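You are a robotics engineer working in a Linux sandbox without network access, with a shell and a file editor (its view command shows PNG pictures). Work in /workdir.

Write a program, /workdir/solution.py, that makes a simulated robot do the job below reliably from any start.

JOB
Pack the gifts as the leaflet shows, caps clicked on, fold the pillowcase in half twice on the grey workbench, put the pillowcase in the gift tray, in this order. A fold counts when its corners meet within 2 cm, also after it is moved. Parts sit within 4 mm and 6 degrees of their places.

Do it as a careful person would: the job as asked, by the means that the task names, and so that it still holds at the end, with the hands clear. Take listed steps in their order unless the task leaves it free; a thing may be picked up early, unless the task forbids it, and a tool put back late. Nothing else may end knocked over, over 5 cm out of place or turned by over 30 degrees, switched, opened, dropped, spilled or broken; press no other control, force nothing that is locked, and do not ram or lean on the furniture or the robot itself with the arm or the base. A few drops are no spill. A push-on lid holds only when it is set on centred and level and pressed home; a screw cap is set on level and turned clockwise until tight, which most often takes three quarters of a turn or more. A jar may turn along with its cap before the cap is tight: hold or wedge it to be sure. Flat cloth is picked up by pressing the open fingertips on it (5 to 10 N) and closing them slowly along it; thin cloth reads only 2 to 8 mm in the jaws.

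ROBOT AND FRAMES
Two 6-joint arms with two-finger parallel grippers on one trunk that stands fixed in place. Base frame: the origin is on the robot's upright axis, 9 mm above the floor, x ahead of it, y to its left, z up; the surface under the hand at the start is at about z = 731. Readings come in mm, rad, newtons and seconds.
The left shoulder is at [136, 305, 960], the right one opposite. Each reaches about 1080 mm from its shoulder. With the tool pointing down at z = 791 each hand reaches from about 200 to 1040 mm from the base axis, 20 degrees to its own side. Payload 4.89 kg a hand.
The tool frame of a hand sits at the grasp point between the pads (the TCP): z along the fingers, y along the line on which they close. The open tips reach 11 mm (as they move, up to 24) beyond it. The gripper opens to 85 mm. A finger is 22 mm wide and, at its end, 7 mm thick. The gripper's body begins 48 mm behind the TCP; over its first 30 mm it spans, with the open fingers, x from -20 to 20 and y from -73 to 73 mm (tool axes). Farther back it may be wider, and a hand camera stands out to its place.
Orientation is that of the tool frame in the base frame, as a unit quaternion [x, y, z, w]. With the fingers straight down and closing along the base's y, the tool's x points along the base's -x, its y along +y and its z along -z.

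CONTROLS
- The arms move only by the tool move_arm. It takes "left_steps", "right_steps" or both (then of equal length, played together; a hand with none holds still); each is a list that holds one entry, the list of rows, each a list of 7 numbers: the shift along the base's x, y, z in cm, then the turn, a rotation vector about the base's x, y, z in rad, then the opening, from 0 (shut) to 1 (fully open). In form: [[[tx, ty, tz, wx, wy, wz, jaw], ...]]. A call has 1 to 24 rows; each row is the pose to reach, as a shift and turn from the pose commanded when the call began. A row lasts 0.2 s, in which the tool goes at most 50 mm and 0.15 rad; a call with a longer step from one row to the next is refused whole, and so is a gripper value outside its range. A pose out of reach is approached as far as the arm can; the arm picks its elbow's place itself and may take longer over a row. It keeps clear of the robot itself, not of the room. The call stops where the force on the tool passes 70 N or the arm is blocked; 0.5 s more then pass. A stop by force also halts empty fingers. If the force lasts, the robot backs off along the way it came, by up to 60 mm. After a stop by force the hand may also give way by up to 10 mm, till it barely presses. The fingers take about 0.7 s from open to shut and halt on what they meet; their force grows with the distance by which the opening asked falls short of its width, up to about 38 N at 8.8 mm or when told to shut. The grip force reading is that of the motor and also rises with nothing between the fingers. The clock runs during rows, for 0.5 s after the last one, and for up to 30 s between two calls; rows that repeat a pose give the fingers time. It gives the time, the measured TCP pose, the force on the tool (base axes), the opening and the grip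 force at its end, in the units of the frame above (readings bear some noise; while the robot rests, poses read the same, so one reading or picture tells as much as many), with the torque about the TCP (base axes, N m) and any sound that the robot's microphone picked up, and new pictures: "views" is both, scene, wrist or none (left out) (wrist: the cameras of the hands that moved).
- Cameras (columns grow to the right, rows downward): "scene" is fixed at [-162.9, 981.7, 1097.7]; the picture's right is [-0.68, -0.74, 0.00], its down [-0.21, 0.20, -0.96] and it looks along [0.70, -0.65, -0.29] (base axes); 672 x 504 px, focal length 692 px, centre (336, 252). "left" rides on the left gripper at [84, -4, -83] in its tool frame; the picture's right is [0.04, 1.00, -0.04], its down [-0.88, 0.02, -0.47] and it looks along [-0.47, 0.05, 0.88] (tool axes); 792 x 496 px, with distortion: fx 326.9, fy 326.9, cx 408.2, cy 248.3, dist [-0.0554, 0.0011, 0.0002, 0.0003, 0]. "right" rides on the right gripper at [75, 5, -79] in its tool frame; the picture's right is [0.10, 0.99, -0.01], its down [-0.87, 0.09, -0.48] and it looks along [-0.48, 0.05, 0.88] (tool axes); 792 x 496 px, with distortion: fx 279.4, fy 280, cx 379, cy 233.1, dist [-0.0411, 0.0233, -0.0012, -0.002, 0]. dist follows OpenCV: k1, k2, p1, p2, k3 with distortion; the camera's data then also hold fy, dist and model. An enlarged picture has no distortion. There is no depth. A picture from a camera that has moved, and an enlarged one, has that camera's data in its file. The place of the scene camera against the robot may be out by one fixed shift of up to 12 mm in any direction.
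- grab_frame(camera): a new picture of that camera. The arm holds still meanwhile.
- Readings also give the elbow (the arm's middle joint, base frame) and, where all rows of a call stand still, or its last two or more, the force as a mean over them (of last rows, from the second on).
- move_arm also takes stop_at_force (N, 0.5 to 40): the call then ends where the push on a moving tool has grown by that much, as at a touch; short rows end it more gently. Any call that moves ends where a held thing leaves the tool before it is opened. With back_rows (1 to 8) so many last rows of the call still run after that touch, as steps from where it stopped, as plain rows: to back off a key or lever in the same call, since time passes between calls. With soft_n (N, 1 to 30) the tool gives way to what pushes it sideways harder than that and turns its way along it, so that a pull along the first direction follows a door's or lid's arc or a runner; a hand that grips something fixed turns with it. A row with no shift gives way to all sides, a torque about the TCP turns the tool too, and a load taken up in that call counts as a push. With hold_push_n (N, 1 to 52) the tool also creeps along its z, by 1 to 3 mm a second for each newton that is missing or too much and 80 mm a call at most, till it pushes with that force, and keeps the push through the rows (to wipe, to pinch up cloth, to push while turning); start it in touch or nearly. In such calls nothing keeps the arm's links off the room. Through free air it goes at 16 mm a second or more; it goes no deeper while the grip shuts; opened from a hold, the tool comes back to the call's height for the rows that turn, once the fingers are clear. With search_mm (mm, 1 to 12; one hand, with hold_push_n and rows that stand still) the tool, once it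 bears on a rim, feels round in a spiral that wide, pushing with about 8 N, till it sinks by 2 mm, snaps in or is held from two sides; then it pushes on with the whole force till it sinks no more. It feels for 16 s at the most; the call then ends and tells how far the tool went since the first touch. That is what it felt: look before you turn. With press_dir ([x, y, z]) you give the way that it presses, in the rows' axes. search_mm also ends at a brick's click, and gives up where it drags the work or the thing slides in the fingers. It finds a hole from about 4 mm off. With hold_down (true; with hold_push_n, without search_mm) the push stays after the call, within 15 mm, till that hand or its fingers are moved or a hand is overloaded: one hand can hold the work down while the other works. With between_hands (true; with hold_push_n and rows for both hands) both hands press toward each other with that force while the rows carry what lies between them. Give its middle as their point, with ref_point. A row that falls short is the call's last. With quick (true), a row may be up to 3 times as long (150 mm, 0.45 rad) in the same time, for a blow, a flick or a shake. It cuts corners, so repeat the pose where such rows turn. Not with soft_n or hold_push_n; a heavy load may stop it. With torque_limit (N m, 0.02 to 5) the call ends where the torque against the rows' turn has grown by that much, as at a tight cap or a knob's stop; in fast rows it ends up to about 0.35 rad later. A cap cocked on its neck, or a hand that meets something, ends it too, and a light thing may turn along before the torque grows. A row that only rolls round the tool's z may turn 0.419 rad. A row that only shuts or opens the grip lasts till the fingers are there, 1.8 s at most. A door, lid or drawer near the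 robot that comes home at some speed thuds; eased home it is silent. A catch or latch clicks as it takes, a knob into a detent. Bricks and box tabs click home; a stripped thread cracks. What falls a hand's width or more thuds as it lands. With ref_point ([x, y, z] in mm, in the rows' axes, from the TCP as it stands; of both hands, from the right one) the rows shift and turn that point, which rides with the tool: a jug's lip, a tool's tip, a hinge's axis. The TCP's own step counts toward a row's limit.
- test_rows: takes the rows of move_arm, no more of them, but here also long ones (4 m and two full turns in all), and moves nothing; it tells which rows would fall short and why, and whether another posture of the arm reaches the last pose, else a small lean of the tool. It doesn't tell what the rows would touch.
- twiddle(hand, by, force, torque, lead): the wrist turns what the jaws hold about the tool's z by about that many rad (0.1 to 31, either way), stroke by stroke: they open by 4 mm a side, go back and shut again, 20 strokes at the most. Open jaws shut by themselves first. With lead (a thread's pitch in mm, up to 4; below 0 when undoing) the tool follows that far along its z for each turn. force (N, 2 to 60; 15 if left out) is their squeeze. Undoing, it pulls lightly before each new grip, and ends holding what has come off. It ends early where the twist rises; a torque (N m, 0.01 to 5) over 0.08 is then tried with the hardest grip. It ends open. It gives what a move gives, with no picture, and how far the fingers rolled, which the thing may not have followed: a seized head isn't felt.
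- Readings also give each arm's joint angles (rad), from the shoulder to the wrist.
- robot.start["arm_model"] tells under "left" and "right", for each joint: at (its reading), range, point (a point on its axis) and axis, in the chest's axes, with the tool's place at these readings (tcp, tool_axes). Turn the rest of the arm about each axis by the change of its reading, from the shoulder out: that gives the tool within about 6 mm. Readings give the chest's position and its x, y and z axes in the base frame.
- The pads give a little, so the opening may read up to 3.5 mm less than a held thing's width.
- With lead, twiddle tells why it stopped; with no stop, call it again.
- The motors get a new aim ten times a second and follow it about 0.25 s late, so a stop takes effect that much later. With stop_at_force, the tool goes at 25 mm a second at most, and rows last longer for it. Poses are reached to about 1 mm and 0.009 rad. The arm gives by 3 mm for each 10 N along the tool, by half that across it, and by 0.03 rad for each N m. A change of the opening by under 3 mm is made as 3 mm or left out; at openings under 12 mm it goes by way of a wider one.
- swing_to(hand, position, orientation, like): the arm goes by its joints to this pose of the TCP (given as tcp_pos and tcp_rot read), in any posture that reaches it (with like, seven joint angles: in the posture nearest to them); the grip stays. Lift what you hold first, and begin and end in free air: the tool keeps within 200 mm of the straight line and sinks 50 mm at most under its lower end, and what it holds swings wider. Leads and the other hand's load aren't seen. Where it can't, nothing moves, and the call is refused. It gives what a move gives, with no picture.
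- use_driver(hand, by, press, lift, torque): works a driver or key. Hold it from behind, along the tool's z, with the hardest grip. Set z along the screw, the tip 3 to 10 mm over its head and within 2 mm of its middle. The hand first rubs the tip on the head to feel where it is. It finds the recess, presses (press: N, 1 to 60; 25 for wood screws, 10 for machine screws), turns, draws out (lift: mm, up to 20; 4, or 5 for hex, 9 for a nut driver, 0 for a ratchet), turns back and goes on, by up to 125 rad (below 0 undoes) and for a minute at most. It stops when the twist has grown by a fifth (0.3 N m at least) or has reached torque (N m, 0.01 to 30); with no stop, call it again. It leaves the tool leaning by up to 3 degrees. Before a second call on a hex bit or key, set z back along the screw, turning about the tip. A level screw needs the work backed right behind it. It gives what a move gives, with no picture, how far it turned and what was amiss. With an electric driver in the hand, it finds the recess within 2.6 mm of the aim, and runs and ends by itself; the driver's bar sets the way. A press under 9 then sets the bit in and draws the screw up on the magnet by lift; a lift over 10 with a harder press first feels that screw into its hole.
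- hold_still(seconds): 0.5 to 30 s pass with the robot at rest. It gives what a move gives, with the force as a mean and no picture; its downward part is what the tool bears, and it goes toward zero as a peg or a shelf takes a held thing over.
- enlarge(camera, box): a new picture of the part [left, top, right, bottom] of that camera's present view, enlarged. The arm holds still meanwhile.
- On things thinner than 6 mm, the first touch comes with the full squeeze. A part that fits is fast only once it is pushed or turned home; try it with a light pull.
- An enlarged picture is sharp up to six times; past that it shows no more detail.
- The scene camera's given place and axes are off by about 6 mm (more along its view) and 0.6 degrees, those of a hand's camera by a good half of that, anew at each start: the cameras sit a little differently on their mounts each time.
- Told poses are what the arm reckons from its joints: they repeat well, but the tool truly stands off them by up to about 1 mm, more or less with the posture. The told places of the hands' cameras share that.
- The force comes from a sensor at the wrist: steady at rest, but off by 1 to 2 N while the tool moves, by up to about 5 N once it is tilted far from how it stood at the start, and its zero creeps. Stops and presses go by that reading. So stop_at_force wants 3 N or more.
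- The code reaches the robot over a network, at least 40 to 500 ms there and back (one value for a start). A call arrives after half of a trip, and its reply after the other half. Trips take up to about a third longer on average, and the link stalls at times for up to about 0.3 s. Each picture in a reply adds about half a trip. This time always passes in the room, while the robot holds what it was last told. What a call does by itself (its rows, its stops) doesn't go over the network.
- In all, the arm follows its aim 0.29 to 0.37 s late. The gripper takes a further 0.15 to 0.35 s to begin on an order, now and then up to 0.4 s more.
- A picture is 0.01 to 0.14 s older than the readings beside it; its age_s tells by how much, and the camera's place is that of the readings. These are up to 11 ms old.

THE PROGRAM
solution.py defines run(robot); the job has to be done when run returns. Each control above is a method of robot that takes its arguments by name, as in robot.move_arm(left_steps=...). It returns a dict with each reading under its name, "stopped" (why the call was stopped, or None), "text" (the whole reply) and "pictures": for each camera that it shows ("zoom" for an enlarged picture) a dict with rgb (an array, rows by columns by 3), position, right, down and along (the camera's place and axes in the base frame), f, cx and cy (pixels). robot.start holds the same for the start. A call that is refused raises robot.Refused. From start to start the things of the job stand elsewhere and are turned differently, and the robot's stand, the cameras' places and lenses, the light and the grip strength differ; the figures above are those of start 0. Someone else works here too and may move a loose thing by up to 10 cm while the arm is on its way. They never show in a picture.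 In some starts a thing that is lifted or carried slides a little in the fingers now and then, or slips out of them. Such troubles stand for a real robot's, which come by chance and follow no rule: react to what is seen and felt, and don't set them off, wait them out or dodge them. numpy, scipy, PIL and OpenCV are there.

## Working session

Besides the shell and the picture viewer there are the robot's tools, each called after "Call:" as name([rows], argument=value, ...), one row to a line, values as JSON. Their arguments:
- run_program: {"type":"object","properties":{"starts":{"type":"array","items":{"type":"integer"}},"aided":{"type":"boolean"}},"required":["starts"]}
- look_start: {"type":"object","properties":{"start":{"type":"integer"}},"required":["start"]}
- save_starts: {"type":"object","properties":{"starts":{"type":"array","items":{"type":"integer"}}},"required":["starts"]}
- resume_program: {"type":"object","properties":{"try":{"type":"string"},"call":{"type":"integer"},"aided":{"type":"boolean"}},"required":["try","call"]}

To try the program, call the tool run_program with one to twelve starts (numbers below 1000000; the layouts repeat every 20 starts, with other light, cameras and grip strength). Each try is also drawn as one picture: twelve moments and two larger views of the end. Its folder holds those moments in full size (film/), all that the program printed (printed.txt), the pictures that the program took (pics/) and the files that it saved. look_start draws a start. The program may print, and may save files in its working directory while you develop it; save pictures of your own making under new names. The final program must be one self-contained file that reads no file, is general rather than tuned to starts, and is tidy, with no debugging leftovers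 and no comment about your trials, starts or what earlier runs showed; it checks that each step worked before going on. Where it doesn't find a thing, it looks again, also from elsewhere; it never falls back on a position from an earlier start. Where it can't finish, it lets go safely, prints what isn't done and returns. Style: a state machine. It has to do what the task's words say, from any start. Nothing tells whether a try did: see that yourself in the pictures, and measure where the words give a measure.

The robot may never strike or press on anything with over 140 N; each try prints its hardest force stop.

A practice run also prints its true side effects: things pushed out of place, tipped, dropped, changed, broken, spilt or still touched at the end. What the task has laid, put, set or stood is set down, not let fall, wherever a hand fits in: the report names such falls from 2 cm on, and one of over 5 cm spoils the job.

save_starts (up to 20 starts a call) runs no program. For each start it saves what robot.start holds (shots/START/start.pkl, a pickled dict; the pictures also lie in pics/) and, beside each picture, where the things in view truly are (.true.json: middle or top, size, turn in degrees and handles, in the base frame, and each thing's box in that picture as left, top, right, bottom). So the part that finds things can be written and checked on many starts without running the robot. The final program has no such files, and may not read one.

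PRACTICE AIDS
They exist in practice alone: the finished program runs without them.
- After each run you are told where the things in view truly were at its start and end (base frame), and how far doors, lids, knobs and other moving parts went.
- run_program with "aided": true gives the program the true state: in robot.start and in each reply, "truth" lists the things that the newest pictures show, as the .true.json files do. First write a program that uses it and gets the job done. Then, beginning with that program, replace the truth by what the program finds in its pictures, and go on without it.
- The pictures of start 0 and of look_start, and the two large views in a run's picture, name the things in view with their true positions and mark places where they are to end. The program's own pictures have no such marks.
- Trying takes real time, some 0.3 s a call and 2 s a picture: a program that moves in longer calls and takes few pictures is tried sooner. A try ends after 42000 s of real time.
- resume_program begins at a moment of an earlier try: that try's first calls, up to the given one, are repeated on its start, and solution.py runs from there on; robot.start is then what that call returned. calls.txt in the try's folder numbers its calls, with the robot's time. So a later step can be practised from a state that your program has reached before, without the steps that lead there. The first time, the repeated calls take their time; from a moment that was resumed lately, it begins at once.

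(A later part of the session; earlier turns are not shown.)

```bash
cd /workdir; cat src/e_cloth.py src/g_job.py
```

```text
# ---------------------------------------------------------------- two-handed moves for the pillowcase

# A line of shut fingertips; the wrists `tilt` the way it faces. Where the arms' reach calls for it,
# the left wrist may also `lean` outwards, and the right one may tilt less by `ease`.
Frame = namedtuple("Frame", "point angle jaw tilt lean ease", defaults=(0.0,) * 4)
LOOK_HEIGHT = 170.0
OVERHANG = 27.0                 # how far a hem is slid over the bench's edge to be taken by its faces
FLAP = 33.0                     # how far beyond the fingertips such a hem comes to lie when it is let go


class Pinch(namedtuple("Pinch", "left right splay", defaults=(0.0,))):
    """Both hands side by side: how far aside on a line each of them is, and how far their wrists lean apart."""

    def poses(self, point, angle, jaw=0.0, tilt=0.0, lean=0.0, ease=0.0):
        """The hands' poses with the jaws closing across the line and the cameras on the outside."""
        def pose(offset, other, tilt, lean):
            rot = Rotation.from_rotvec(along * tilt) * pointing_down(angle - np.sign(offset - other) * np.pi / 2, self.splay)
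            return Step(point + along * offset - rot.apply(UP * TIP), rot * Rotation.from_euler("y", -lean), jaw)

        along = heading(angle + np.pi / 2)
        return {"left": pose(self.left, self.right, tilt, lean), "right": pose(self.right, self.left, tilt - ease, 0.0)}

    def paths(self, frames):
        return by_hand([self.poses(*frame) for frame in frames])


def by_hand(poses):
    return {hand: [pose[hand] for pose in poses] for hand in HANDS}


def glide(start, end, count):
    """Evenly spaced frames from one to another, both included."""
    end = end._replace(angle=start.angle + wrap(end.angle - start.angle))
    return [Frame(*(a + (b - a) * share for a, b in zip(start, end))) for share in np.linspace(0, 1, count + 1)]


def letting_go(frame, way):
    """Opens the jaws at the first of these (ahead, up) shifts from a frame, and draws them off the cloth along the others."""
    return [frame._replace(point=frame.point + heading(frame.angle) * ahead + UP * up, jaw=28.0) for ahead, up in way[:1] * 2 + way]


class Move:
    """A two-handed move. `frames` are those that try the arms' reach most; `bed` is the room that the cloth needs."""

    bed = None

    def checkpoints(self):
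        return (self.pinch.poses(*frame) for frame in self.frames())

    def way_out(self):
        """How the cloth is left on the bench if the move has to be broken off."""
        return [self.laying()[-1], *self.leaving()]


class Halving(Move, namedtuple("Halving", "pinch start end hang_tilt tilt")):
    """The flat cloth is pinched up along its middle, lifted till both halves hang together, and laid down again."""

    HANG, RUN = CLOTH_LENGTH / 2, 250.0

    @property
    def outcome(self):
        return Sheet.ideal(self.end.at(17 - Sheet.SIZES[1][0] / 2), self.end.angle, 1)

    bed = outcome

    def hover(self, height, jaw=FULL_OPEN):
        return Frame(self.start.at(up=height), self.start.angle, jaw)

    def lifting(self):
        return glide(self.hover(self.HANG, 0.0), self.laying(1)[0], 4)

    def laying(self, count=16):
        """Lowers the cloth on a slant, so that it trails flat behind the hands."""
        end = self.end
        return glide(Frame(end.at(-self.RUN, 0, self.HANG), end.angle, 0.0, self.hang_tilt), Frame(end.at(up=13), end.angle, 0.0, self.tilt), count)

    def leaving(self):
        return letting_go(self.laying(1)[-1], [(0, 5), (8, 8), (17, 12), (25, 15), (25, 55), (0, 115)])

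    def frames(self):
        return [*self.leaving()[-3:], *self.laying(2)[1:], *self.lifting()[::2], self.hover(LOOK_HEIGHT)]


class Slide(Move, namedtuple("Slide", "start end folds")):
    """Shut fingertips press the cloth on the bench and slide it, till its hem has come from one line to another."""

    FEET = {1: ((-58, 25), (-80, 165)), 2: ((-58, 35), (-165, 112))}        # where the hands press, seen from the hem

    @property
    def bed(self):
        return Sheet.behind(self.end, self.folds)

    def poses(self, share, height):
        """The cloth is mostly turned before it reaches the edge."""
        feet = np.array(self.FEET[self.folds])
        start, end = (line.at(*feet.mean(0)) for line in (self.start, self.end))
        turn = wrap(self.end.angle - self.start.angle) * min(share / 0.75, 1)
        pivot = Line(start + (end - start) * share ** 1.5, self.start.angle + turn)
        left, right = (pivot.at(*foot, height) for foot in feet - feet.mean(0))
        return Pinch(0, level_distance(left, right), 0.12).poses(*line_through(left, right))

    def checkpoints(self):
        return (self.poses(share, height) for share, height in ((0, LOOK_HEIGHT), (0, 0), (0.5, 0), (1, 0), (1, 100)))


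class HemGrip(Move, namedtuple("HemGrip", "edge folds tilt")):
    """Takes the hem that hangs over the bench's edge: one finger of each hand dives under it and lifts it."""

    OPENING = 74.0

    @property
    def pinch(self):
        return Pinch(16, 178 if self.folds == 1 else 139)

    @property
    def hem(self):
        return self.edge.moved(OVERHANG)

    @property
    def bed(self):
        return Sheet.behind(self.hem, self.folds)

    def frame(self, ahead, up, jaw=OPENING, steeper=0.0):
        """Puts the tip of the lower finger there."""
        tilt, half, short = self.tilt - steeper, max(jaw, 3) / 2, TIP - tip_reach(max(jaw, 3))
        sin, cos = np.sin(tilt), np.cos(tilt)
        return Frame(self.edge.at(ahead - half * cos - short * sin, 0, up + half * sin - short * cos), self.edge.angle, jaw, tilt)

    def diving(self):
        steeper = min(0.1, self.tilt - 0.55)
        return [self.frame(OVERHANG + beyond, up, steeper=steeper) for beyond, up in ((12, 40), (12, 0), (8, -23), (0, -27))] + [self.frame(10, -26)]

    def rising(self):
        return [self.frame(12, -15), self.frame(9, -4), self.frame(1, 4)]

    def closing(self):
        return [self.frame(1, 4, jaw) for jaw in (*np.linspace(self.OPENING, 10, 7)[1:], 0.0, 0.0)]

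    def way_out(self):
        return [self.frame(12, 4), *self.diving()[1::-1]]

    def frames(self):
        return [self.closing()[-1], *self.diving()[::2], Frame(self.edge.at(-5, 0, 100), self.edge.angle, 0.0, self.tilt - 0.1)]


class Doubling(Move, namedtuple("Doubling", "grip tilt far_end")):
    """The held hem is raised, which draws the strip nearer, and then laid over on to the strip's far end."""

    @classmethod
    def planned(cls, grip, tilt):
        """Till it has been seen, the far end is taken to lie rather too near than too far."""
        return cls(grip, tilt, grip.edge.moved(-204, -5))

    @property
    def pinch(self):
        return self.grip.pinch

    @property
    def outcome(self):
        return Sheet.behind(self.far_end.moved(turn=-np.pi / 2), 2)

    def lifting(self):
        """The way down is no steeper than the cloth can trail, or it would be laid too long."""
        edge, tilt, goal = self.grip.edge, self.grip.tilt, self.far_end.moved(FLAP)
        way = [(edge.at(0, 0, 40), 0), (edge.at(-5, 0, 130), 0.15), (goal.at(95, 0, 130), 0.45), (goal.at(62, 0, 95), 0.7),
               (goal.at(31, 0, 55), 0.9), (goal.at(12, 0, 31), 1), (goal.at(0, 0, 21), 1)]
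        return [Frame(point, edge.angle, 0.0, tilt + (self.tilt - tilt) * share) for point, share in way]

    def over(self, height):
        return Frame(self.far_end.at(FLAP, -2, height), self.far_end.angle, 0.0, self.tilt)

    def laying(self):
        return [self.over(height) for height in (18, 15, 12)]

    def leaving(self):
        return letting_go(self.over(19), [(0, 0), (-8, 2), (-16, 5), (-25, 9), (0, 56)])

    def frames(self):
        return [*self._replace(far_end=self.far_end.moved(-20)).leaving()[-2:], *self.lifting()[2:5]]


class Haul(Move, namedtuple("Haul", "grip end run hang_tilt tilt lean ease")):
    """The folded cloth is lifted by its hem, with all corners in one hand, and laid down in the tray."""

    HANG = CLOTH_LENGTH / 2 - 20

    @property
    def pinch(self):
        return self.grip.pinch

    @property
    def outcome(self):
        return Sheet.behind(self.end.moved(FLAP), 2)

    def hanging(self, ahead, up):
        return Frame(self.end.at(ahead - self.run, 0, self.HANG + up), self.end.angle, 0.0, self.hang_tilt, self.lean, self.ease)

    def lifting(self):
        edge, clear = self.grip.edge, TRAY_HEIGHT + 12
        peeling = [Frame(edge.at(ahead, 0, up), edge.angle, 0.0, self.grip.tilt)
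                   for ahead, up in ((-5, 30), (-30, 110), (-75, 190), (-105, self.HANG + clear))]
        return [*peeling, self.hanging(55, clear)]

    def laying(self, count=14):
        """The way down begins shallow, to sweep the cloth's end backwards."""
        down = Frame(self.end.at(up=12), self.end.angle, 0.0, self.tilt, self.lean / 3, self.ease)
        return [self.hanging(25, 12), self.hanging(0, 0), *glide(self.hanging(25, -18), down, count)]

    def leaving(self):
        return letting_go(self.laying(1)[-1], [(0, 4), (3, 11), (6, 20), (6, 33), (3, 58)])

    def way_out(self):
        back = Haul(self.grip, self.grip.edge.moved(-60), self.HANG, 0.5, 0.3, 0.0, 0.0)
        return [back.lifting()[-1], *back.laying(), *back.leaving()]

    def frames(self):
        return [*self.laying(1)[1::2], self.lifting()[-1], *self.leaving()[2::2]]


class ClothPlanner(Planner):
    """Chooses where the pillowcase is laid and how far the wrists lean, so that both arms can do the work."""

    ENOUGH = 20.0

    def __init__(self, rig, bench, tray, parts, edge):
        super().__init__(rig, bench, tray, parts)
        self.edge = edge

    def margins(self, moves):
        for move in moves:
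            if move.bed:
                yield -move.bed.inside(self.around.low).max()
            for poses in move.checkpoints():
                yield self.rig.margin(poses)
                yield from (2 * self.around.gap(pose) for pose in poses.values())

    def best(self, options):
        """Of (cost, moves) options, the first move of the one whose least margin is best for its cost."""
        best, best_score = None, -np.inf
        for cost, moves in sorted(options, key=lambda option: option[0]):
            least, floor = self.ENOUGH, max(best_score + cost, 0)
            for margin in self.margins(moves):
                if (least := min(least, margin)) <= floor:
                    break
            else:
                best, best_score = moves[0], least - cost
        if best is None:
            raise Trouble("the arms cannot reach where the pillowcase has to go")
        return best

    def hem_grip(self, near, folds, hem=None):
        """Where on the bench's edge to take a cloth that lies near a point; if its hem is known, it has to slide there."""
        middle = self.edge.offsets(near)[1] - Sheet.SIZES[folds][0] / 2
        options = []
        for aside, tilt in itertools.product(range(-240, 241, 15), (0.7, 0.6)):
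            grip = HemGrip(self.edge.moved(0, middle + aside), folds, tilt)
            moves = [grip] + [Doubling.planned(grip, -0.4)] * (folds == 1) + [Slide(hem, grip.hem, folds)] * (hem is not None)
            options.append((abs(aside) / 20 + (0.7 - tilt) * 100, moves))
        return self.best(options)

    def halving(self, sheet):
        """The strip is turned in the air as far as the arms allow towards the way that it has to lie for the second fold."""
        span = sheet.size[1] / 2 - 22
        berth = self.hem_grip(sheet.centre, 1).edge.moved(0, CLOTH_LENGTH / 4)
        return self.best(((90 - turn) / 2 + (inward - 186) / 10 + abs(aside) / 30 + abs(0.5 - hang_tilt) * 20 + (0.5 - tilt) * 10,
                          [Halving(Pinch(-span, span), Line(sheet.centre, sheet.angle + np.pi),
                                   berth.moved(-inward, aside, np.radians(turn)).moved(CLOTH_LENGTH / 4), hang_tilt, tilt)])
                         for turn, inward, aside, hang_tilt, tilt
                         in itertools.product((90, 80, 70, 60, 50), (186, 206), (0, -35, 35, -70, 70), (0.5, 0.7, 0.2), (0.5, 0.3)))

    def doubling(self, grip):
        return self.best(((0.6 + tilt) * 50, [Doubling.planned(grip, tilt)]) for tilt in (-0.6, -0.5, -0.4, -0.3, -0.2))

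    def haul(self, grip):
        """The cloth is drawn taut from the gifts towards the front wall, so that it comes to lie midway between them."""
        tray, front = self.tray, TRAY_WALL - TRAY_LENGTH / 2
        wall, room = Line(tray.point(front, 0, TRAY_FLOOR), tray.angle + np.pi), (INSERT_FRONT - front) * tray.scale - 6
        centred = room / 2 - 62     # how far short of the wall the fingertips then stop
        return self.best((abs(short - centred) / 3 + (hang_tilt - 0.5) * 10 + abs(tilt - 0.2) * 20 + lean * 25 + ease * 10,
                          [Haul(grip, wall.moved(-short, -CLOTH_WIDTH / 4), min(room - short, Haul.HANG), hang_tilt, tilt, lean, ease)])
                         for short, hang_tilt, tilt, lean, ease
                         in itertools.product(range(44, 69, 6), (0.5, 0.65, 0.8, 0.95), (0.1, 0.2, 0.3), np.arange(6) * 0.15, np.arange(5) * 0.15))


class Job(Packing):
    """The states that fold the pillowcase and lay it in the tray, and the loop that runs all states."""

    MOST_VISITS = 12            # to one state, for one thing

    def __init__(self, robot):
        super().__init__(robot)
        self.edge = None            # the bench's front edge
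        self.sheet = None           # the pillowcase as it was last seen or laid
        self.grip = None            # where and how its hem is to be taken
        self.move = None            # the move for which it is in the fingers
        self.intended = None        # the shape that the latest move was to give it
        self.folds_checked = 0

    def cloth_planner(self):
        return ClothPlanner(self.rig, self.bench, self.tray, self.others(None), self.edge)

    def hover(self, poses):
        """Takes both hands to these poses and gives their pictures, the left one first."""
        self.rig.travel(poses, min(pose.pos[2] for pose in poses.values()))
        return [self.eyes.look(hand) for hand in HANDS]

    def rest(self):
        self.rig.travel({hand: self.planner().rest(hand) for hand in HANDS}, self.level + CRUISE)

    def holding(self):
        return [hand for hand in HANDS if self.rig.aim[hand].jaw == 0 and self.rig.opening(hand) > 1]

    def check_hold(self):
        if len(self.holding()) < 2:
            raise Trouble("the pillowcase is not in both hands")

    def follow(self, frames, **options):
        """Plays frames of the present move. Layers that slide over each other are felt as a slip, so the jaws have the last word."""
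        self.rig.play(self.move.pinch.paths(frames), on_slip=self.check_hold, **options)

    def lift(self, move):
        """Lifts the held cloth and takes it to where the laying begins."""
        self.move, self.intended = move, move.outcome
        self.follow(move.lifting(), stride=22)
        self.check_hold()

    def lay(self):
        """Lays the hanging cloth down and lets go of it."""
        move = self.move
        self.follow(move.laying()[:-3], stride=25)
        self.follow(move.laying()[-3:], stride=8, stop_at_force=9)
        self.follow(move.leaving())
        self.sheet, self.move = move.outcome, None

    def find_cloth(self):
        """Looks over the whole bench for its edge and for the pillowcase, and goes on according to the folds."""
        views = self.look_over_bench()
        self.bench = Bench(views, self.bench.chart)
        self.edge = self.bench.front_edge(views)
        flat = [Sheet.ideal(self.edge.point, angle, 0) for angle in np.radians([-45, 45])]
        self.sheet, _ = fit_sheet(views, spot_sheet(views, self.bench.chart, filter(None, [*flat, self.sheet, self.intended]), 45))
        self.rest()
        if self.tray.outside(self.sheet.centre) < 0:
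            return State.CHECK_TRAY
        return State.SLIDE_TO_EDGE if self.sheet.folds else State.FOLD_ONCE

    def gather(self, move, opening=48.0):
        """Presses the open fingertips on the cloth and closes them along it; tells whether both hands have a pleat."""
        rig = self.rig
        rig.play(move.pinch.paths([move.hover(height + tip_reach(opening) - TIP, opening) for height in (60, 60, 12)]), stride=25)
        rig.play({hand: [rig.aim[hand]] * 5 + [rig.aim[hand]._replace(jaw=0.0)] for hand in HANDS}, hold_push_n=8)
        rig.shift(HANDS, UP * 7)
        if len(self.holding()) == 2:
            return True
        rig.shift(HANDS, UP * 5, opening)
        return False

    def fold_once(self):
        """Measures the cloth from above, makes sure from close by that it is still there, and halves it."""
        planner = self.cloth_planner()
        move = planner.halving(self.sheet)
        self.sheet = find_sheet(self.hover(move.pinch.poses(*move.hover(LOOK_HEIGHT + 35))), self.sheet)
        move = planner.halving(self.sheet)
        seen, support = fit_sheet(self.hover(move.pinch.poses(*move.hover(80))), self.sheet)
        if support < 0.3 or level_distance(seen.centre, self.sheet.centre) > 15:
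            raise Trouble("the pillowcase has been moved")
        if not any(self.gather(move._replace(start=move.start.moved(shift))) for shift in (0.0, -1.5, 1.5)):
            raise Trouble("the fingers do not raise a pleat")
        self.lift(move)
        self.lay()
        return State.SLIDE_TO_EDGE

    def slide_to_edge(self):
        """Checks the latest fold, and slides the cloth till its hem hangs over the bench's edge."""
        rig, folds = self.rig, self.sheet.folds
        views = self.hover(Slide(self.sheet.hem, self.sheet.hem, folds).poses(0, LOOK_HEIGHT))
        found, self.folds_checked = find_sheet(views, self.sheet), folds
        if folds < 2 or level_distance(found.centre, self.sheet.centre) > 18:
            self.sheet = found      # four layers have a ragged outline, which tells their turn less well than the folding did
        hem = find_corner(views[0], self.sheet.hem)
        self.grip = self.cloth_planner().hem_grip(self.sheet.centre, folds, hem)
        rig.play(by_hand([Slide(hem, hem, folds).poses(0, height) for height in (LOOK_HEIGHT, 55)]))
        slide = Slide(find_corner(self.eyes.look("left"), hem), self.grip.hem, folds)
        if level_distance(slide.start.point, hem.point) > 12:
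            raise Trouble("the pillowcase has been moved")
        rig.play(by_hand([slide.poses(0, height) for height in (45, 10)]), stride=12)
        rig.play({hand: [rig.aim[hand]] * 8 for hand in HANDS}, hold_push_n=3.5)
        paths = by_hand([slide.poses(share, 0) for share in np.linspace(0, 1, CALL_ROWS)])
        rig.play({hand: [step._replace(pos=at_height(step.pos, rig.aim[hand].pos[2])) for step in paths[hand]] for hand in HANDS}, hold_push_n=3.5)
        self.sheet, self.intended = slide.bed, None
        rig.shift(HANDS, UP * 70, stride=25)
        return State.TAKE_HEM

    def take_hem(self):
        """Makes sure that the hem hangs over the edge as far as it should, and takes it by its faces."""
        rig, grip = self.rig, self.grip
        rig.travel(grip.pinch.poses(*grip.diving()[0]), self.level + 90)
        ahead, aside, _ = grip.hem.offsets(find_corner(self.eyes.look("left"), grip.hem).point)
        if max(abs(ahead), abs(aside)) > 9:
            raise Trouble("the hem does not hang over the edge as it should")
        self.move = grip
        self.follow(grip.diving()[1:], stride=10)
        if any(np.linalg.norm(rig.measured(hand).pos - pose.pos) > 5 for hand, pose in grip.pinch.poses(*grip.diving()[-1]).items()):
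            raise Trouble("the fingers do not get under the hem")
        self.follow(grip.rising(), stride=5)
        self.follow(grip.closing())
        self.check_hold()
        return State.FOLD_TWICE if grip.folds == 1 else State.LAY_IN_TRAY

    def see_far_end(self, guess):
        """The far end of the strip under the hands, from its loose corners to its crease."""
        corners = guess.moved(turn=-np.pi / 2), guess.moved(0, Sheet.SIZES[1][0], np.pi)
        left, right = (find_corner(self.eyes.closeup(hand, corner.point, 60), corner).point for hand, corner in zip(HANDS, corners))
        return line_through(left, right)

    def fold_twice(self):
        """Lays the held end of the strip on the other one, which may creep away a little as the crease rolls along."""
        self.lift(self.cloth_planner().doubling(self.grip))
        for _ in range(4):
            before = self.move.far_end
            self.move = self.move._replace(far_end=self.see_far_end(before))
            self.follow([self.move.over(21)], stride=6)
            if level_distance(self.move.far_end.point, before.point) < 3:
                break
        self.lay()
        return State.SLIDE_TO_EDGE

    def lay_in_tray(self):
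        """Carries the cloth over the tray, makes sure that this still stands there, and lays the cloth in."""
        self.lift(self.cloth_planner().haul(self.grip))
        views = [self.eyes.look(hand) for hand in HANDS]
        guesses = self.tray, spot_tray(views, Chart(self.tray.centre, 0, (700, 700), 4))._replace(scale=self.tray.scale)
        tray, support = max((fit_tray(views, guess, self.others(None), STANDING_TRAY) for guess in guesses), key=lambda fit: fit[1])
        if support < 0.18 or level_distance(tray.centre, self.tray.centre) > 10:
            self.tray_in_doubt = True
            raise Trouble("the tray is not where it was")
        self.lay()
        return State.CHECK_TRAY

    def check_tray(self):
        """Sees whether the pillowcase lies folded within the walls of the tray."""
        views, _ = self.look_round(self.sheet.centre, distance=330)
        self.sheet = find_sheet(views or self.look_over_bench(), self.sheet, [self.tray, *self.others(None)], magenta)
        if self.sheet.folds < 2 or self.tray.outside(self.sheet.corners).max() > 12:
            raise Trouble("the pillowcase does not lie folded within the tray's walls")
        return State.WITHDRAW

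    def let_go(self):
        """Breaks off a move with the cloth; whatever is held is set down before the jaws open."""
        rig, move, self.move = self.rig, self.move, None
        if move and (move is self.grip or self.holding()):
            rig.play(move.pinch.paths(move.way_out()), stride=12, on_slip=self.holding, stop_at_force=12)
        elif hands := self.holding():
            rig.shift(hands, UP * (self.level + TIP - min(rig.aim[hand].pos[2] for hand in hands)), stride=4, stop_at_force=5)
        if hands := self.holding():
            rig.shift(hands, UP * 2, max(map(rig.opening, hands)) + 20)

    def recover_cloth(self):
        self.let_go()
        self.rest()
        return State.FIND_TRAY if self.tray_in_doubt else State.FIND_CLOTH

    def give_up(self):
        undone = [f"pack the {kind.name}" for kind in GIFTS + CAPS if kind not in self.packed]
        undone += ["fold the pillowcase in half", "fold it in half again", "lay it neatly in the gift tray"][self.folds_checked:]
        print("Not done: " + "; ".join(undone) + ".")
        self.let_go()
        return State.WITHDRAW

    def withdraw(self):
        if self.tray:
            self.rest()
        return State.END

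    def work(self):
        state, visits = State.SURVEY, Counter()
        while state is not State.END:
            visits[state, self.kind] += 1
            if visits[state, self.kind] > self.MOST_VISITS:
                state = State.GIVE_UP
            try:
                state = getattr(self, state.name.lower())()
            except Trouble as trouble:
                print(f"{state.name}: {trouble}")
                recovery = State.RECOVER_CLOTH if len(self.packed) == len(GIFTS + CAPS) else State.RECOVER_PART
                state = {State.GIVE_UP: State.WITHDRAW, State.WITHDRAW: State.END}.get(state, recovery)


def run(robot):
    Job(robot).work()
```

```bash
cd /workdir; cat src/c_find.py
```

```text
# ---------------------------------------------------------------- finding the tray and the gifts

def ramp(values, low, high):
    return np.clip((values - low) / (high - low), 0, 1)


def blue(r, g, b):
    return ramp(np.minimum(b - g, 1.5 * (g - r)), 0.04, 0.14)


def bluish(r, g, b):
    return b - r


def purple(r, g, b):
    return ramp(np.minimum(b - 0.3 * g - 0.7 * r, 2 * (r - g)), 0.1, 0.22)


def green(r, g, b):
    return ramp(np.minimum(g - r, g - b), 0.04, 0.14)


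def brown(r, g, b):
    return ramp(np.minimum(r - g - 0.15, g - b + 0.05), 0.13, 0.26)


def yellow(r, g, b):
    return ramp(np.minimum(g - b - 1.6 * (r - g), g - b + 2 * (r - g)), 0.05, 0.25)


def grey(r, g, b):
    """Where the picture is blown out, it may be grey or not."""
    return ramp(np.hypot(r - g, b - g), 0.13, 0.07) * np.where(g > np.log(245), 0.45, 1).astype(np.float32)


def pale(r, g, b):
    return b


def wooden(r, g, b):
    return ramp(np.minimum(g - b, 2 * (r - g) + 0.1), 0.06, 0.16)


def white(r, g, b):
    least = np.minimum(np.minimum(r, g), b)
    return ramp(least - ndimage.uniform_filter(least, 75), 0.0, 0.25) * ramp(np.hypot(r - g, b - g), 0.25, 0.12)


# A profile lists (radius, height) from the foot up, for a set of scale 1.
# `bright` tells at which height the colour shows best, for the part standing and lying.
Kind = namedtuple("Kind", "name profile colour bright")
OIL = Kind("lavender oil bottle", ((15.5, 0), (15.6, 25), (15.6, 46.5), (15.5, 53), (9.3, 59.7), (9.2, 80)), brown, (53, 12))
JAR = Kind("sleep balm jar", ((24.5, 0), (24.5, 20), (24.5, 33.7), (24.3, 36), (20.5, 36.1), (19.6, 44.8)), green, (36, 12))
MIST = Kind("pillow mist bottle", ((18.5, 0), (18.6, 27), (18.6, 57), (18.5, 72), (9.3, 82), (9.2, 90), (6.5, 90.2), (6.3, 104)),
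            purple, (68, 68))
LID = Kind("balm lid", ((24.5, 0), (24.5, 15.4)), yellow, (13, 8))
CAP = Kind("white spray cap", ((12.5, 0), (12.5, 27.2)), white, (27, 14))
GIFTS, CAPS = (OIL, JAR, MIST), (LID, CAP)

TRAY_LENGTH, TRAY_WIDTH, TRAY_HEIGHT, TRAY_WALL, TRAY_FLOOR = 335.0, 223.0, 40.0, 4.4, 4.2
INSERT_FRONT, INSERT_TOP, HOLE_ROW, HOLE_PITCH, HOLE_PLAY = 85.0, 23.0, 126.0, 71.6, 0.9
BOARD = 8.0

# (tilt, number of headings) at which a part is looked for; the tray's holes and walls can also prop it up aslant.
RESTING_TILTS = ((0.0, 1), (0.245, 8), (np.pi, 1), (np.pi / 2, 20))
PROPPED_TILTS = ((0.55, 12), (1.0, 16))


def mosaic(views, chart, colour):
    """The mean over the pictures of how much each point of a chart has this colour."""
    samples = [view.coarse.sample(chart.points(), view.coarse.layer(colour)) for view in views]
    return (sum(value * seen for value, seen in samples) / (sum(seen for _, seen in samples) + 0.5)).astype(np.float32)


def largest_patch(mask):
    labels, count = ndimage.label(mask)
    return labels == 1 + np.argmax(np.bincount(labels.ravel(), minlength=2)[1:])


def island(mask, sea, size):
    """The patch of a mask that is best surrounded by another one; patches of less than `size` cells count less."""
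    labels, count = ndimage.label(mask)
    return max((labels == label for label in range(1, count + 1)), default=mask,
               key=lambda patch: min(patch.sum(), size) * sea[ndimage.binary_dilation(patch, iterations=8) & ~patch].mean())


def near_border(points, cell):
    """The straight border of a patch of grid points on the robot's side, as a line that faces the robot."""
    def steepest_rise(angle):
        rise = np.convolve(np.bincount(np.maximum(points @ heading(angle) / cell, 0).astype(int)), [1, 1, 1, 0, -1, -1, -1], "same")
        return rise.max(), angle, (rise.argmax() + 0.5) * cell

    _, angle, distance = max(map(steepest_rise, np.radians(np.arange(-40, 40, 0.5))))
    return Line(at_height(heading(angle) * distance, points[0, 2]), angle + np.pi)


class Bench:
    """The workbench as the pictures show it: its extent, its bare places and the wooden board on it."""

    def __init__(self, views, chart):
        self.chart = chart
        bare = largest_patch(ndimage.binary_opening(mosaic(views, chart, grey) > 0.6, iterations=2))
        if not bare.any():
            raise Trouble("the workbench is not in sight")
        self.front = near_border(chart.points()[bare], chart.cell)
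        behind = self.front.offsets(chart.points())[0] < 0
        self.hull = cv2.convexHull(np.argwhere(bare & behind)[:, ::-1].astype(np.float32))
        self.room = (ndimage.distance_transform_edt(bare & behind) * chart.cell).astype(np.float32)
        wood = ndimage.binary_opening((mosaic(views, chart.raised(BOARD), wooden) > 0.5) & behind, iterations=4)
        self.board = chart.raised(BOARD).points()[island(wood, bare, (155 / chart.cell) ** 2)]

    def inside(self, point):
        """How far a point lies within the bench's edges."""
        return cv2.pointPolygonTest(self.hull, self.chart.cells(point).tolist(), True) * self.chart.cell

    def bare_round(self, points):
        return lookup(self.room, self.chart.cells(points))

    def front_edge(self, views):
        """Just where the edge on the robot's side runs."""
        def ends(shifts):
            return self.front.at(shifts[0], -450), self.front.at(shifts[1], 450)

        shifts, support = fit_edges(views, lambda v, eye: stretch(*ends(v), 60), np.zeros(2), (12, 8, 5, 4), colour=pale, slack=2.0)
        if support < 0.45:
            raise Trouble("the front edge of the workbench cannot be made out")
        return line_through(*ends(shifts))


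def ring(centre, radius, first, second, count):
    """Points and tangents of a circle in the plane of two unit vectors."""
    angles = (np.arange(count)[:, None] + 0.5) * 2 * np.pi / count
    return centre + radius * (np.cos(angles) * first + np.sin(angles) * second), np.cos(angles) * second - np.sin(angles) * first


def stretch(start, end, count):
    """Points and tangents of a straight edge."""
    return start + (np.arange(count)[:, None] + 0.5) / count * (end - start), np.tile(unit(end - start), (count, 1))


def joined(edges):
    return tuple(np.concatenate(column) for column in zip(*edges))


class Tray(namedtuple("Tray", "centre angle scale")):
    """The gift tray; its centre is at the level of the workbench, and its holes lie towards `angle`."""

    def point(self, along, left, up):
        return self.centre + self.scale * (heading(self.angle) * along + heading(self.angle + np.pi / 2) * left + UP * up)

    def corners(self, up=TRAY_HEIGHT):
        return np.array([self.point(a * TRAY_LENGTH / 2, b * TRAY_WIDTH / 2, up) for a, b in ((1, 1), (-1, 1), (-1, -1), (1, -1))])

    def outside(self, points):
        """How far points lie outside the walls, seen from above; below zero within them."""
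        return np.maximum(abs((points - self.centre) @ heading(self.angle)) - self.scale * TRAY_LENGTH / 2,
                          abs((points - self.centre) @ heading(self.angle + np.pi / 2)) - self.scale * TRAY_WIDTH / 2)

    def rim(self, count=16):
        corners = self.corners()
        return joined(stretch(corners[k - 1], corners[k], count) for k in range(4))

    def outline(self):
        """The rim and the feet of the inner walls, all with the blue to their left."""
        near, side = TRAY_WALL - TRAY_LENGTH / 2, TRAY_WIDTH / 2 - TRAY_WALL
        feet = [[self.point(a, b, TRAY_FLOOR) for a, b in ((60, side), (near, side), (near, -side), (60, -side))],
                [self.point(a, b, INSERT_TOP) for a, b in ((INSERT_FRONT, -side), (-near, -side), (-near, side), (INSERT_FRONT, side))]]
        return joined([self.rim()] + [stretch(end, start, 10) for line in feet for start, end in zip(line, line[1:])])

    def hole(self, slot, kind):
        """The mouth of a hole (slot -1, 0 or 1) that suits this gift, as a part without height."""
        radius = kind.profile[0][0] + HOLE_PLAY
        return Part(kind._replace(profile=((radius, 0), (radius, 0.01))), self.scale, self.point(HOLE_ROW, slot * HOLE_PITCH, INSERT_TOP), UP)

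    def beside(self, point):
        """Whether a part that falls at this point may end on the tray."""
        return self.outside(point) < 40

    def covers(self, point):
        return self.outside(point) < 0 and (point - self.centre) @ heading(self.angle) > INSERT_FRONT * self.scale

    def hides(self, eye, points):
        """Which points are sunk in the insert or lie behind a wall."""
        top, insert = self.corners()[0, 2], self.point(INSERT_FRONT, 0, INSERT_TOP - 1)
        through = points + (eye - points) * np.maximum(top - points[:, 2:], 0) / (eye[2] - points[:, 2:])
        within = self.outside(points) < 0
        sunk = within & (points[:, 2] < insert[2]) & ((points - insert) @ heading(self.angle) > 0)
        return sunk | (within != (self.outside(through) < np.where(within, -TRAY_WALL, 0)))

    def shows(self, eye, points):
        """Which points of the outline are seen from within the walls."""
        top = self.corners()[0, 2]
        through = points + (eye - points) * (top + 1 - points[:, 2:]) / (eye[2] - points[:, 2:])
        return self.outside(through) < np.where(points[:, 2] > top - 1, 0, -TRAY_WALL - 1)


def spot_tray(views, chart):
    """The place on the chart that looks most like a blue frame of the tray's size."""
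    blueness = mosaic(views, chart.raised(30), blue)
    around = Chart((0, 0, 0), chart.angle, (97 * chart.cell,) * 2, chart.cell).points()
    best = (-np.inf, None)
    for angle, scale in itertools.product(np.radians(np.arange(-90, 90, 4)), (0.92, 1.0, 1.08)):
        outside = Tray(np.zeros(3), angle, scale).outside(around)
        frame, floor = np.exp(-((outside + 3) / 12) ** 2), outside < -40
        match = cv2.filter2D(blueness, -1, frame / frame.sum() - floor / floor.sum(), borderType=cv2.BORDER_CONSTANT)
        if match.max() > best[0]:
            best = (match.max(), Tray(chart.place(cv2.minMaxLoc(match)[3]), angle, scale))
    if best[0] < 0.08:
        raise Trouble("the gift tray is not in sight")
    return best[1]


def fit_tray(views, guess, parts=(), spread=10.0):
    """The tray fitted to its edges, and how well they bear it out."""
    def blue_frame(values):         # the blue bleeds a little over the tray's edges
        return tray(values + (0, 0, -1.2, 0, 1.0))

    def tray(values):
        return Tray(guess.centre + values[:3], guess.angle + values[3] / 150, guess.scale + values[4] / 150)

    values, support = fit_edges(views, lambda v, eye: blue_frame(v).outline(), np.zeros(5), (16, 12, 8, 5, 3, 2, 2), spread,
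                                lambda v, eye, points: blue_frame(v).shows(eye, points) & in_sight(eye, points, parts), bluish)
    return tray(values), support


class Part(namedtuple("Part", "kind scale middle axis")):
    """A gift or a cap, with the middle of its axis and the direction from its foot to its top."""

    @property
    def profile(self):
        return np.array(self.kind.profile) * self.scale

    @property
    def radius(self):
        return self.kind.profile[0][0] * self.scale

    @property
    def height(self):
        return self.kind.profile[-1][1] * self.scale

    @property
    def tilt(self):
        return np.arccos(np.clip(self.axis[2], -1, 1))

    @property
    def standing(self):
        return self.tilt < np.pi / 4

    @property
    def bright(self):
        return self.at(self.kind.bright[0 if self.standing else 1] * self.scale)

    @property
    def lowest(self):
        return min(self.at(height)[2] - radius * np.sin(self.tilt) for radius, height in self.profile)

    @property
    def highest(self):
        return max(self.at(height)[2] + radius * np.sin(self.tilt) for radius, height in self.profile)

    def at(self, height):
        return self.middle + self.axis * (height - self.height / 2)

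    def resting(self, point, axis=UP):
        """The same part with its middle over this point and its lowest edge at that level."""
        part = self._replace(middle=np.array(point, float), axis=axis)
        return part._replace(middle=part.middle + UP * (point[2] - part.lowest))

    def moved(self, start, end):
        """The same part, carried along by a hand from one pose to another."""
        turn = end.rot * start.rot.inv()
        return self._replace(middle=end.pos + turn.apply(self.middle - start.pos), axis=turn.apply(self.axis))

    def across(self):
        first = unit(np.cross(self.axis, (0.6, 0.8, 0.0) if abs(self.axis[2]) > 0.7 else UP))
        return np.array([first, np.cross(self.axis, first)])

    def surface(self):
        heights = np.r_[self.profile[:, 1], np.arange(8, self.height, 12)]
        return np.concatenate([ring(self.at(height), radius, *self.across(), 14)[0]
                               for height, radius in zip(heights, np.interp(heights, *self.profile.T[::-1]))])

    def outline(self, eye):
        toward = eye - self.middle
        toward -= self.axis * (toward @ self.axis)
        first = unit(toward)
        second = np.cross(self.axis, first)
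        edges = [ring(self.at(height), radius, first, second, 8 + int(radius / self.scale)) for radius, height in self.profile]
        for (radius, low), (next_radius, high) in zip(self.profile, self.profile[1:]):
            if abs(radius - next_radius) < 1:
                facing = min(radius / np.linalg.norm(toward), 1.0)
                for side in (-1, 1):
                    out = radius * (facing * first + side * np.sqrt(1 - facing ** 2) * second)
                    edges.append(stretch(self.at(low) + out, self.at(high) + out, 1 + int((high - low) / 5)))
        return joined(edges)

    def covers(self, point):
        """Whether the part stands or lies over this point."""
        return min(level_distance(point, self.at(height)) for height in np.linspace(0, self.height, 6)) < self.radius + 4

    def hides(self, eye, points):
        rays = eye - points
        rays /= np.linalg.norm(rays, axis=1, keepdims=True)
        nearest = np.maximum(((self.middle - points) * rays).sum(1) - self.height / 2 - self.radius, 0)
        steps = nearest[:, None] + np.linspace(1, np.sqrt(self.height + 2 * self.radius), 18) ** 2
        along = points[:, None] + steps[..., None] * rays[:, None] - self.at(0)
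        heights = along @ self.axis
        radii = np.interp(heights, self.profile[:, 1], self.profile[:, 0], left=0, right=0) - 0.2
        return (np.sqrt(np.maximum((along ** 2).sum(-1) - heights ** 2, 0)) < radii).any(1)


def in_sight(eye, points, parts):
    return ~np.any([part.hides(eye, points) for part in parts], axis=0)


def fit_part(views, guess, others, reaches=(4, 3, 2, 1.5), spread=(10, 10, 10, 10, 10)):
    """A part fitted to its edges, and how well they bear it out; `spread` limits three shifts and two leans."""
    leans = guess.across() / 25

    def part(values):
        return guess._replace(middle=guess.middle + values[:3], axis=unit(guess.axis + values[3:] @ leans))

    values, support = fit_edges(views, lambda v, eye: part(v).outline(eye), np.zeros(5), reaches, np.array(spread),
                                lambda v, eye, points: in_sight(eye, points, [part(v), *others]))
    return part(values), support


def slide_part(views, guess, others, shifts):
    """Tries a part at all these shifts; gives how well the best one lies on edges, and the part there."""
    total, count = 0.0, 20
    for view in (view.coarse for view in views):
        points, tangents = guess.outline(view.position)
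        used = in_sight(view.position, points, [guess, *others]) & view.sample(points)[1]
        pixels, normals, _ = edge_normals(view, points[used], tangents[used])
        doubled = np.stack([normals[:, 0] ** 2 - normals[:, 1] ** 2, 2 * normals[:, 0] * normals[:, 1]], -1)
        moves = view.project(guess.middle + shifts) - view.project(guess.middle)
        total = total + (lookup(view.edge_field, pixels + moves[:, None]) * doubled).sum((1, 2))
        count += used.sum()
    return np.max(total) / count, guess._replace(middle=guess.middle + shifts[np.argmax(total)])


def confirm_part(views, part, others):
    """Fits a part that can only have been shifted a little along the bench."""
    _, guess = slide_part(views, part, others, Chart((0, 0, 0), 0, (20, 20), 0.8).points().reshape(-1, 3))
    return fit_part(views, guess, others, (2, 1.5, 1.5), (3, 3, 0.1, 0.1, 0.1))


def fit_held(view, guess, pose):
    """Fits a part that can only have slid and swung between the pads of a hand at this pose."""
    x, y, z = pose.rot.as_matrix().T

    def part(values):
        return guess._replace(middle=guess.middle + x * values[0] + z * values[1],
                              axis=Rotation.from_rotvec(y * values[2] / 25).apply(guess.axis))

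    fits = [fit_edges([view], lambda v, eye: part(v).outline(eye), (0, slid, 0), (3, 2, 1.5, 1.5), (1.0, 3.0, 0.5),
                      lambda v, eye, points: in_sight(eye, points, [part(v)])) for slid in (0, 4, 8)]
    values, support = max(fits, key=lambda fit: fit[1] - 0.005 * np.linalg.norm(fit[0]))
    return part(values), support


def colour_share(views, part):
    """How much of its own colour a part shows, from 0 to 1."""
    points = part.middle + 0.85 * (part.surface() - part.middle)
    samples = [view.coarse.sample(points, view.coarse.layer(part.kind.colour)) for view in views]
    shares = [np.quantile(values, 0.85) for values, seen in samples if seen.mean() > 0.7]
    return sum(shares) / (len(shares) + 0.1)


def spot_part(views, part, chart, bench, tray, parts, thorough=False):
    """Searches a chart of the workbench for a part, standing or lying; gives it and a score.

    It tries the part's outline where its colour shows; a thorough search tries it everywhere, on the tray's insert too.
    """
    others = [tray, *parts]

    def free(point):
        return bench.inside(point) > 0 and not any(other.covers(point) for other in (parts if thorough else others))

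    def merit(found, support):
        resting = -6 < found.lowest - chart.centre[2] < BOARD + 7
        return support * (0.6 + 0.4 * colour_share(views, found)) * resting * free(found.middle)

    nearby = np.concatenate([Chart(UP * up, 0, (26, 26), 2).points().reshape(-1, 3) for up in (0, BOARD / 2, BOARD)])
    trials = []
    for tilt, count in RESTING_TILTS + PROPPED_TILTS * bool(thorough and tray.beside(chart.centre)):
        axes = [UP * np.cos(tilt) + heading(angle) * np.sin(tilt) for angle in np.arange(count) * 2 * np.pi / count]
        raised = chart.raised(part.resting((0, 0, BOARD / 2), axes[0]).bright[2])
        colour = mosaic(views, raised, part.kind.colour)
        size = 0.6 * part.radius / raised.cell
        blobs = cv2.GaussianBlur(colour, (0, 0), size) - cv2.GaussianBlur(colour, (0, 0), 2.5 * size)
        peaks = np.argwhere((blobs == ndimage.maximum_filter(blobs, 9)) & (blobs > 0.02))
        spots = filter(free, raised.place(peaks[np.argsort(-blobs[tuple(peaks.T)]), ::-1]))
        for spot, axis in itertools.product(itertools.islice(spots, 5), axes):
            guess = part.resting(chart.centre, axis)
            trials.append(slide_part(views, guess, others, nearby + at_height(spot - guess.bright, 0)))
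        for axis in axes if thorough else ():
            trials.append(slide_part(views, part.resting(chart.centre + UP * 3, axis), [], chart.points().reshape(-1, 3) - chart.centre))
    nudges = np.array(list(itertools.product(range(-2, 3), range(-2, 3), range(-4, 5))))
    trials = sorted((trial for trial in trials if free(trial[1].middle)), key=lambda trial: -trial[0])[:10]
    guesses = [slide_part(views, guess, others, nudges)[1] for _, guess in trials]
    fits = [fit_part(views, guess, others, reaches) for guess in guesses for reaches in ((4, 3, 2, 1.5), (1.5, 1.5, 1.5))]
    return max([(fit[0], merit(*fit)) for fit in fits] + [(None, 0.0)], key=lambda fit: fit[1])


def right_way_up(views, cap):
    """Turns a cap's axis round where needed: its foot is the end that shows a sharp ring within its rim."""
    evidence = 0.0
    for view in views:
        facing = unit(view.position - cap.middle) @ cap.axis
        if abs(facing) > 0.35:
            part, _ = fit_part([view], cap, [], (1.5, 1.5), (1, 1, 1, 0.3, 0.3))
            rings = [ring(part.at(part.height * (facing > 0)), part.radius - inset, *part.across(), 36)[0]
                     for inset in np.arange(1.2, 5.5, 0.3)]
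            light = np.log(lookup(view.smooth, view.project(rings)).mean(-1) + 12)
            steps = abs(light[4:] - light[:-4])
            evidence -= facing ** 3 * (min(np.quantile(steps.max(0) - steps.min(0), 0.6), 0.25) - 0.1)
    return cap if evidence > 0 else cap._replace(axis=-cap.axis)


def read_holes(views, tray):
    """Tells which hole suits which gift, and from the holes just where the tray stands and how large it is."""
    fits = {(slot, kind): fit_part(views, tray.hole(slot, kind), [], spread=(3, 3, 3, 0.01, 0.01)) for slot in (-1, 0, 1) for kind in GIFTS}
    order = max(itertools.permutations(GIFTS), key=lambda kinds: sum(fits[pair][1] for pair in zip((-1, 0, 1), kinds)))
    holes, supports = zip(*(fits[pair] for pair in zip((-1, 0, 1), order)))
    if min(supports) < 0.45:
        raise Trouble("the holes of the tray are not in sight")
    row = holes[2].middle - holes[0].middle
    tray = Tray(np.zeros(3), bearing(row) - np.pi / 2, np.linalg.norm(row) / (2 * HOLE_PITCH))
    centre = np.mean([hole.middle for hole in holes], axis=0) - tray.point(HOLE_ROW, 0, INSERT_TOP)
    return tray._replace(centre=centre), dict(zip(order, (-1, 0, 1)))
```

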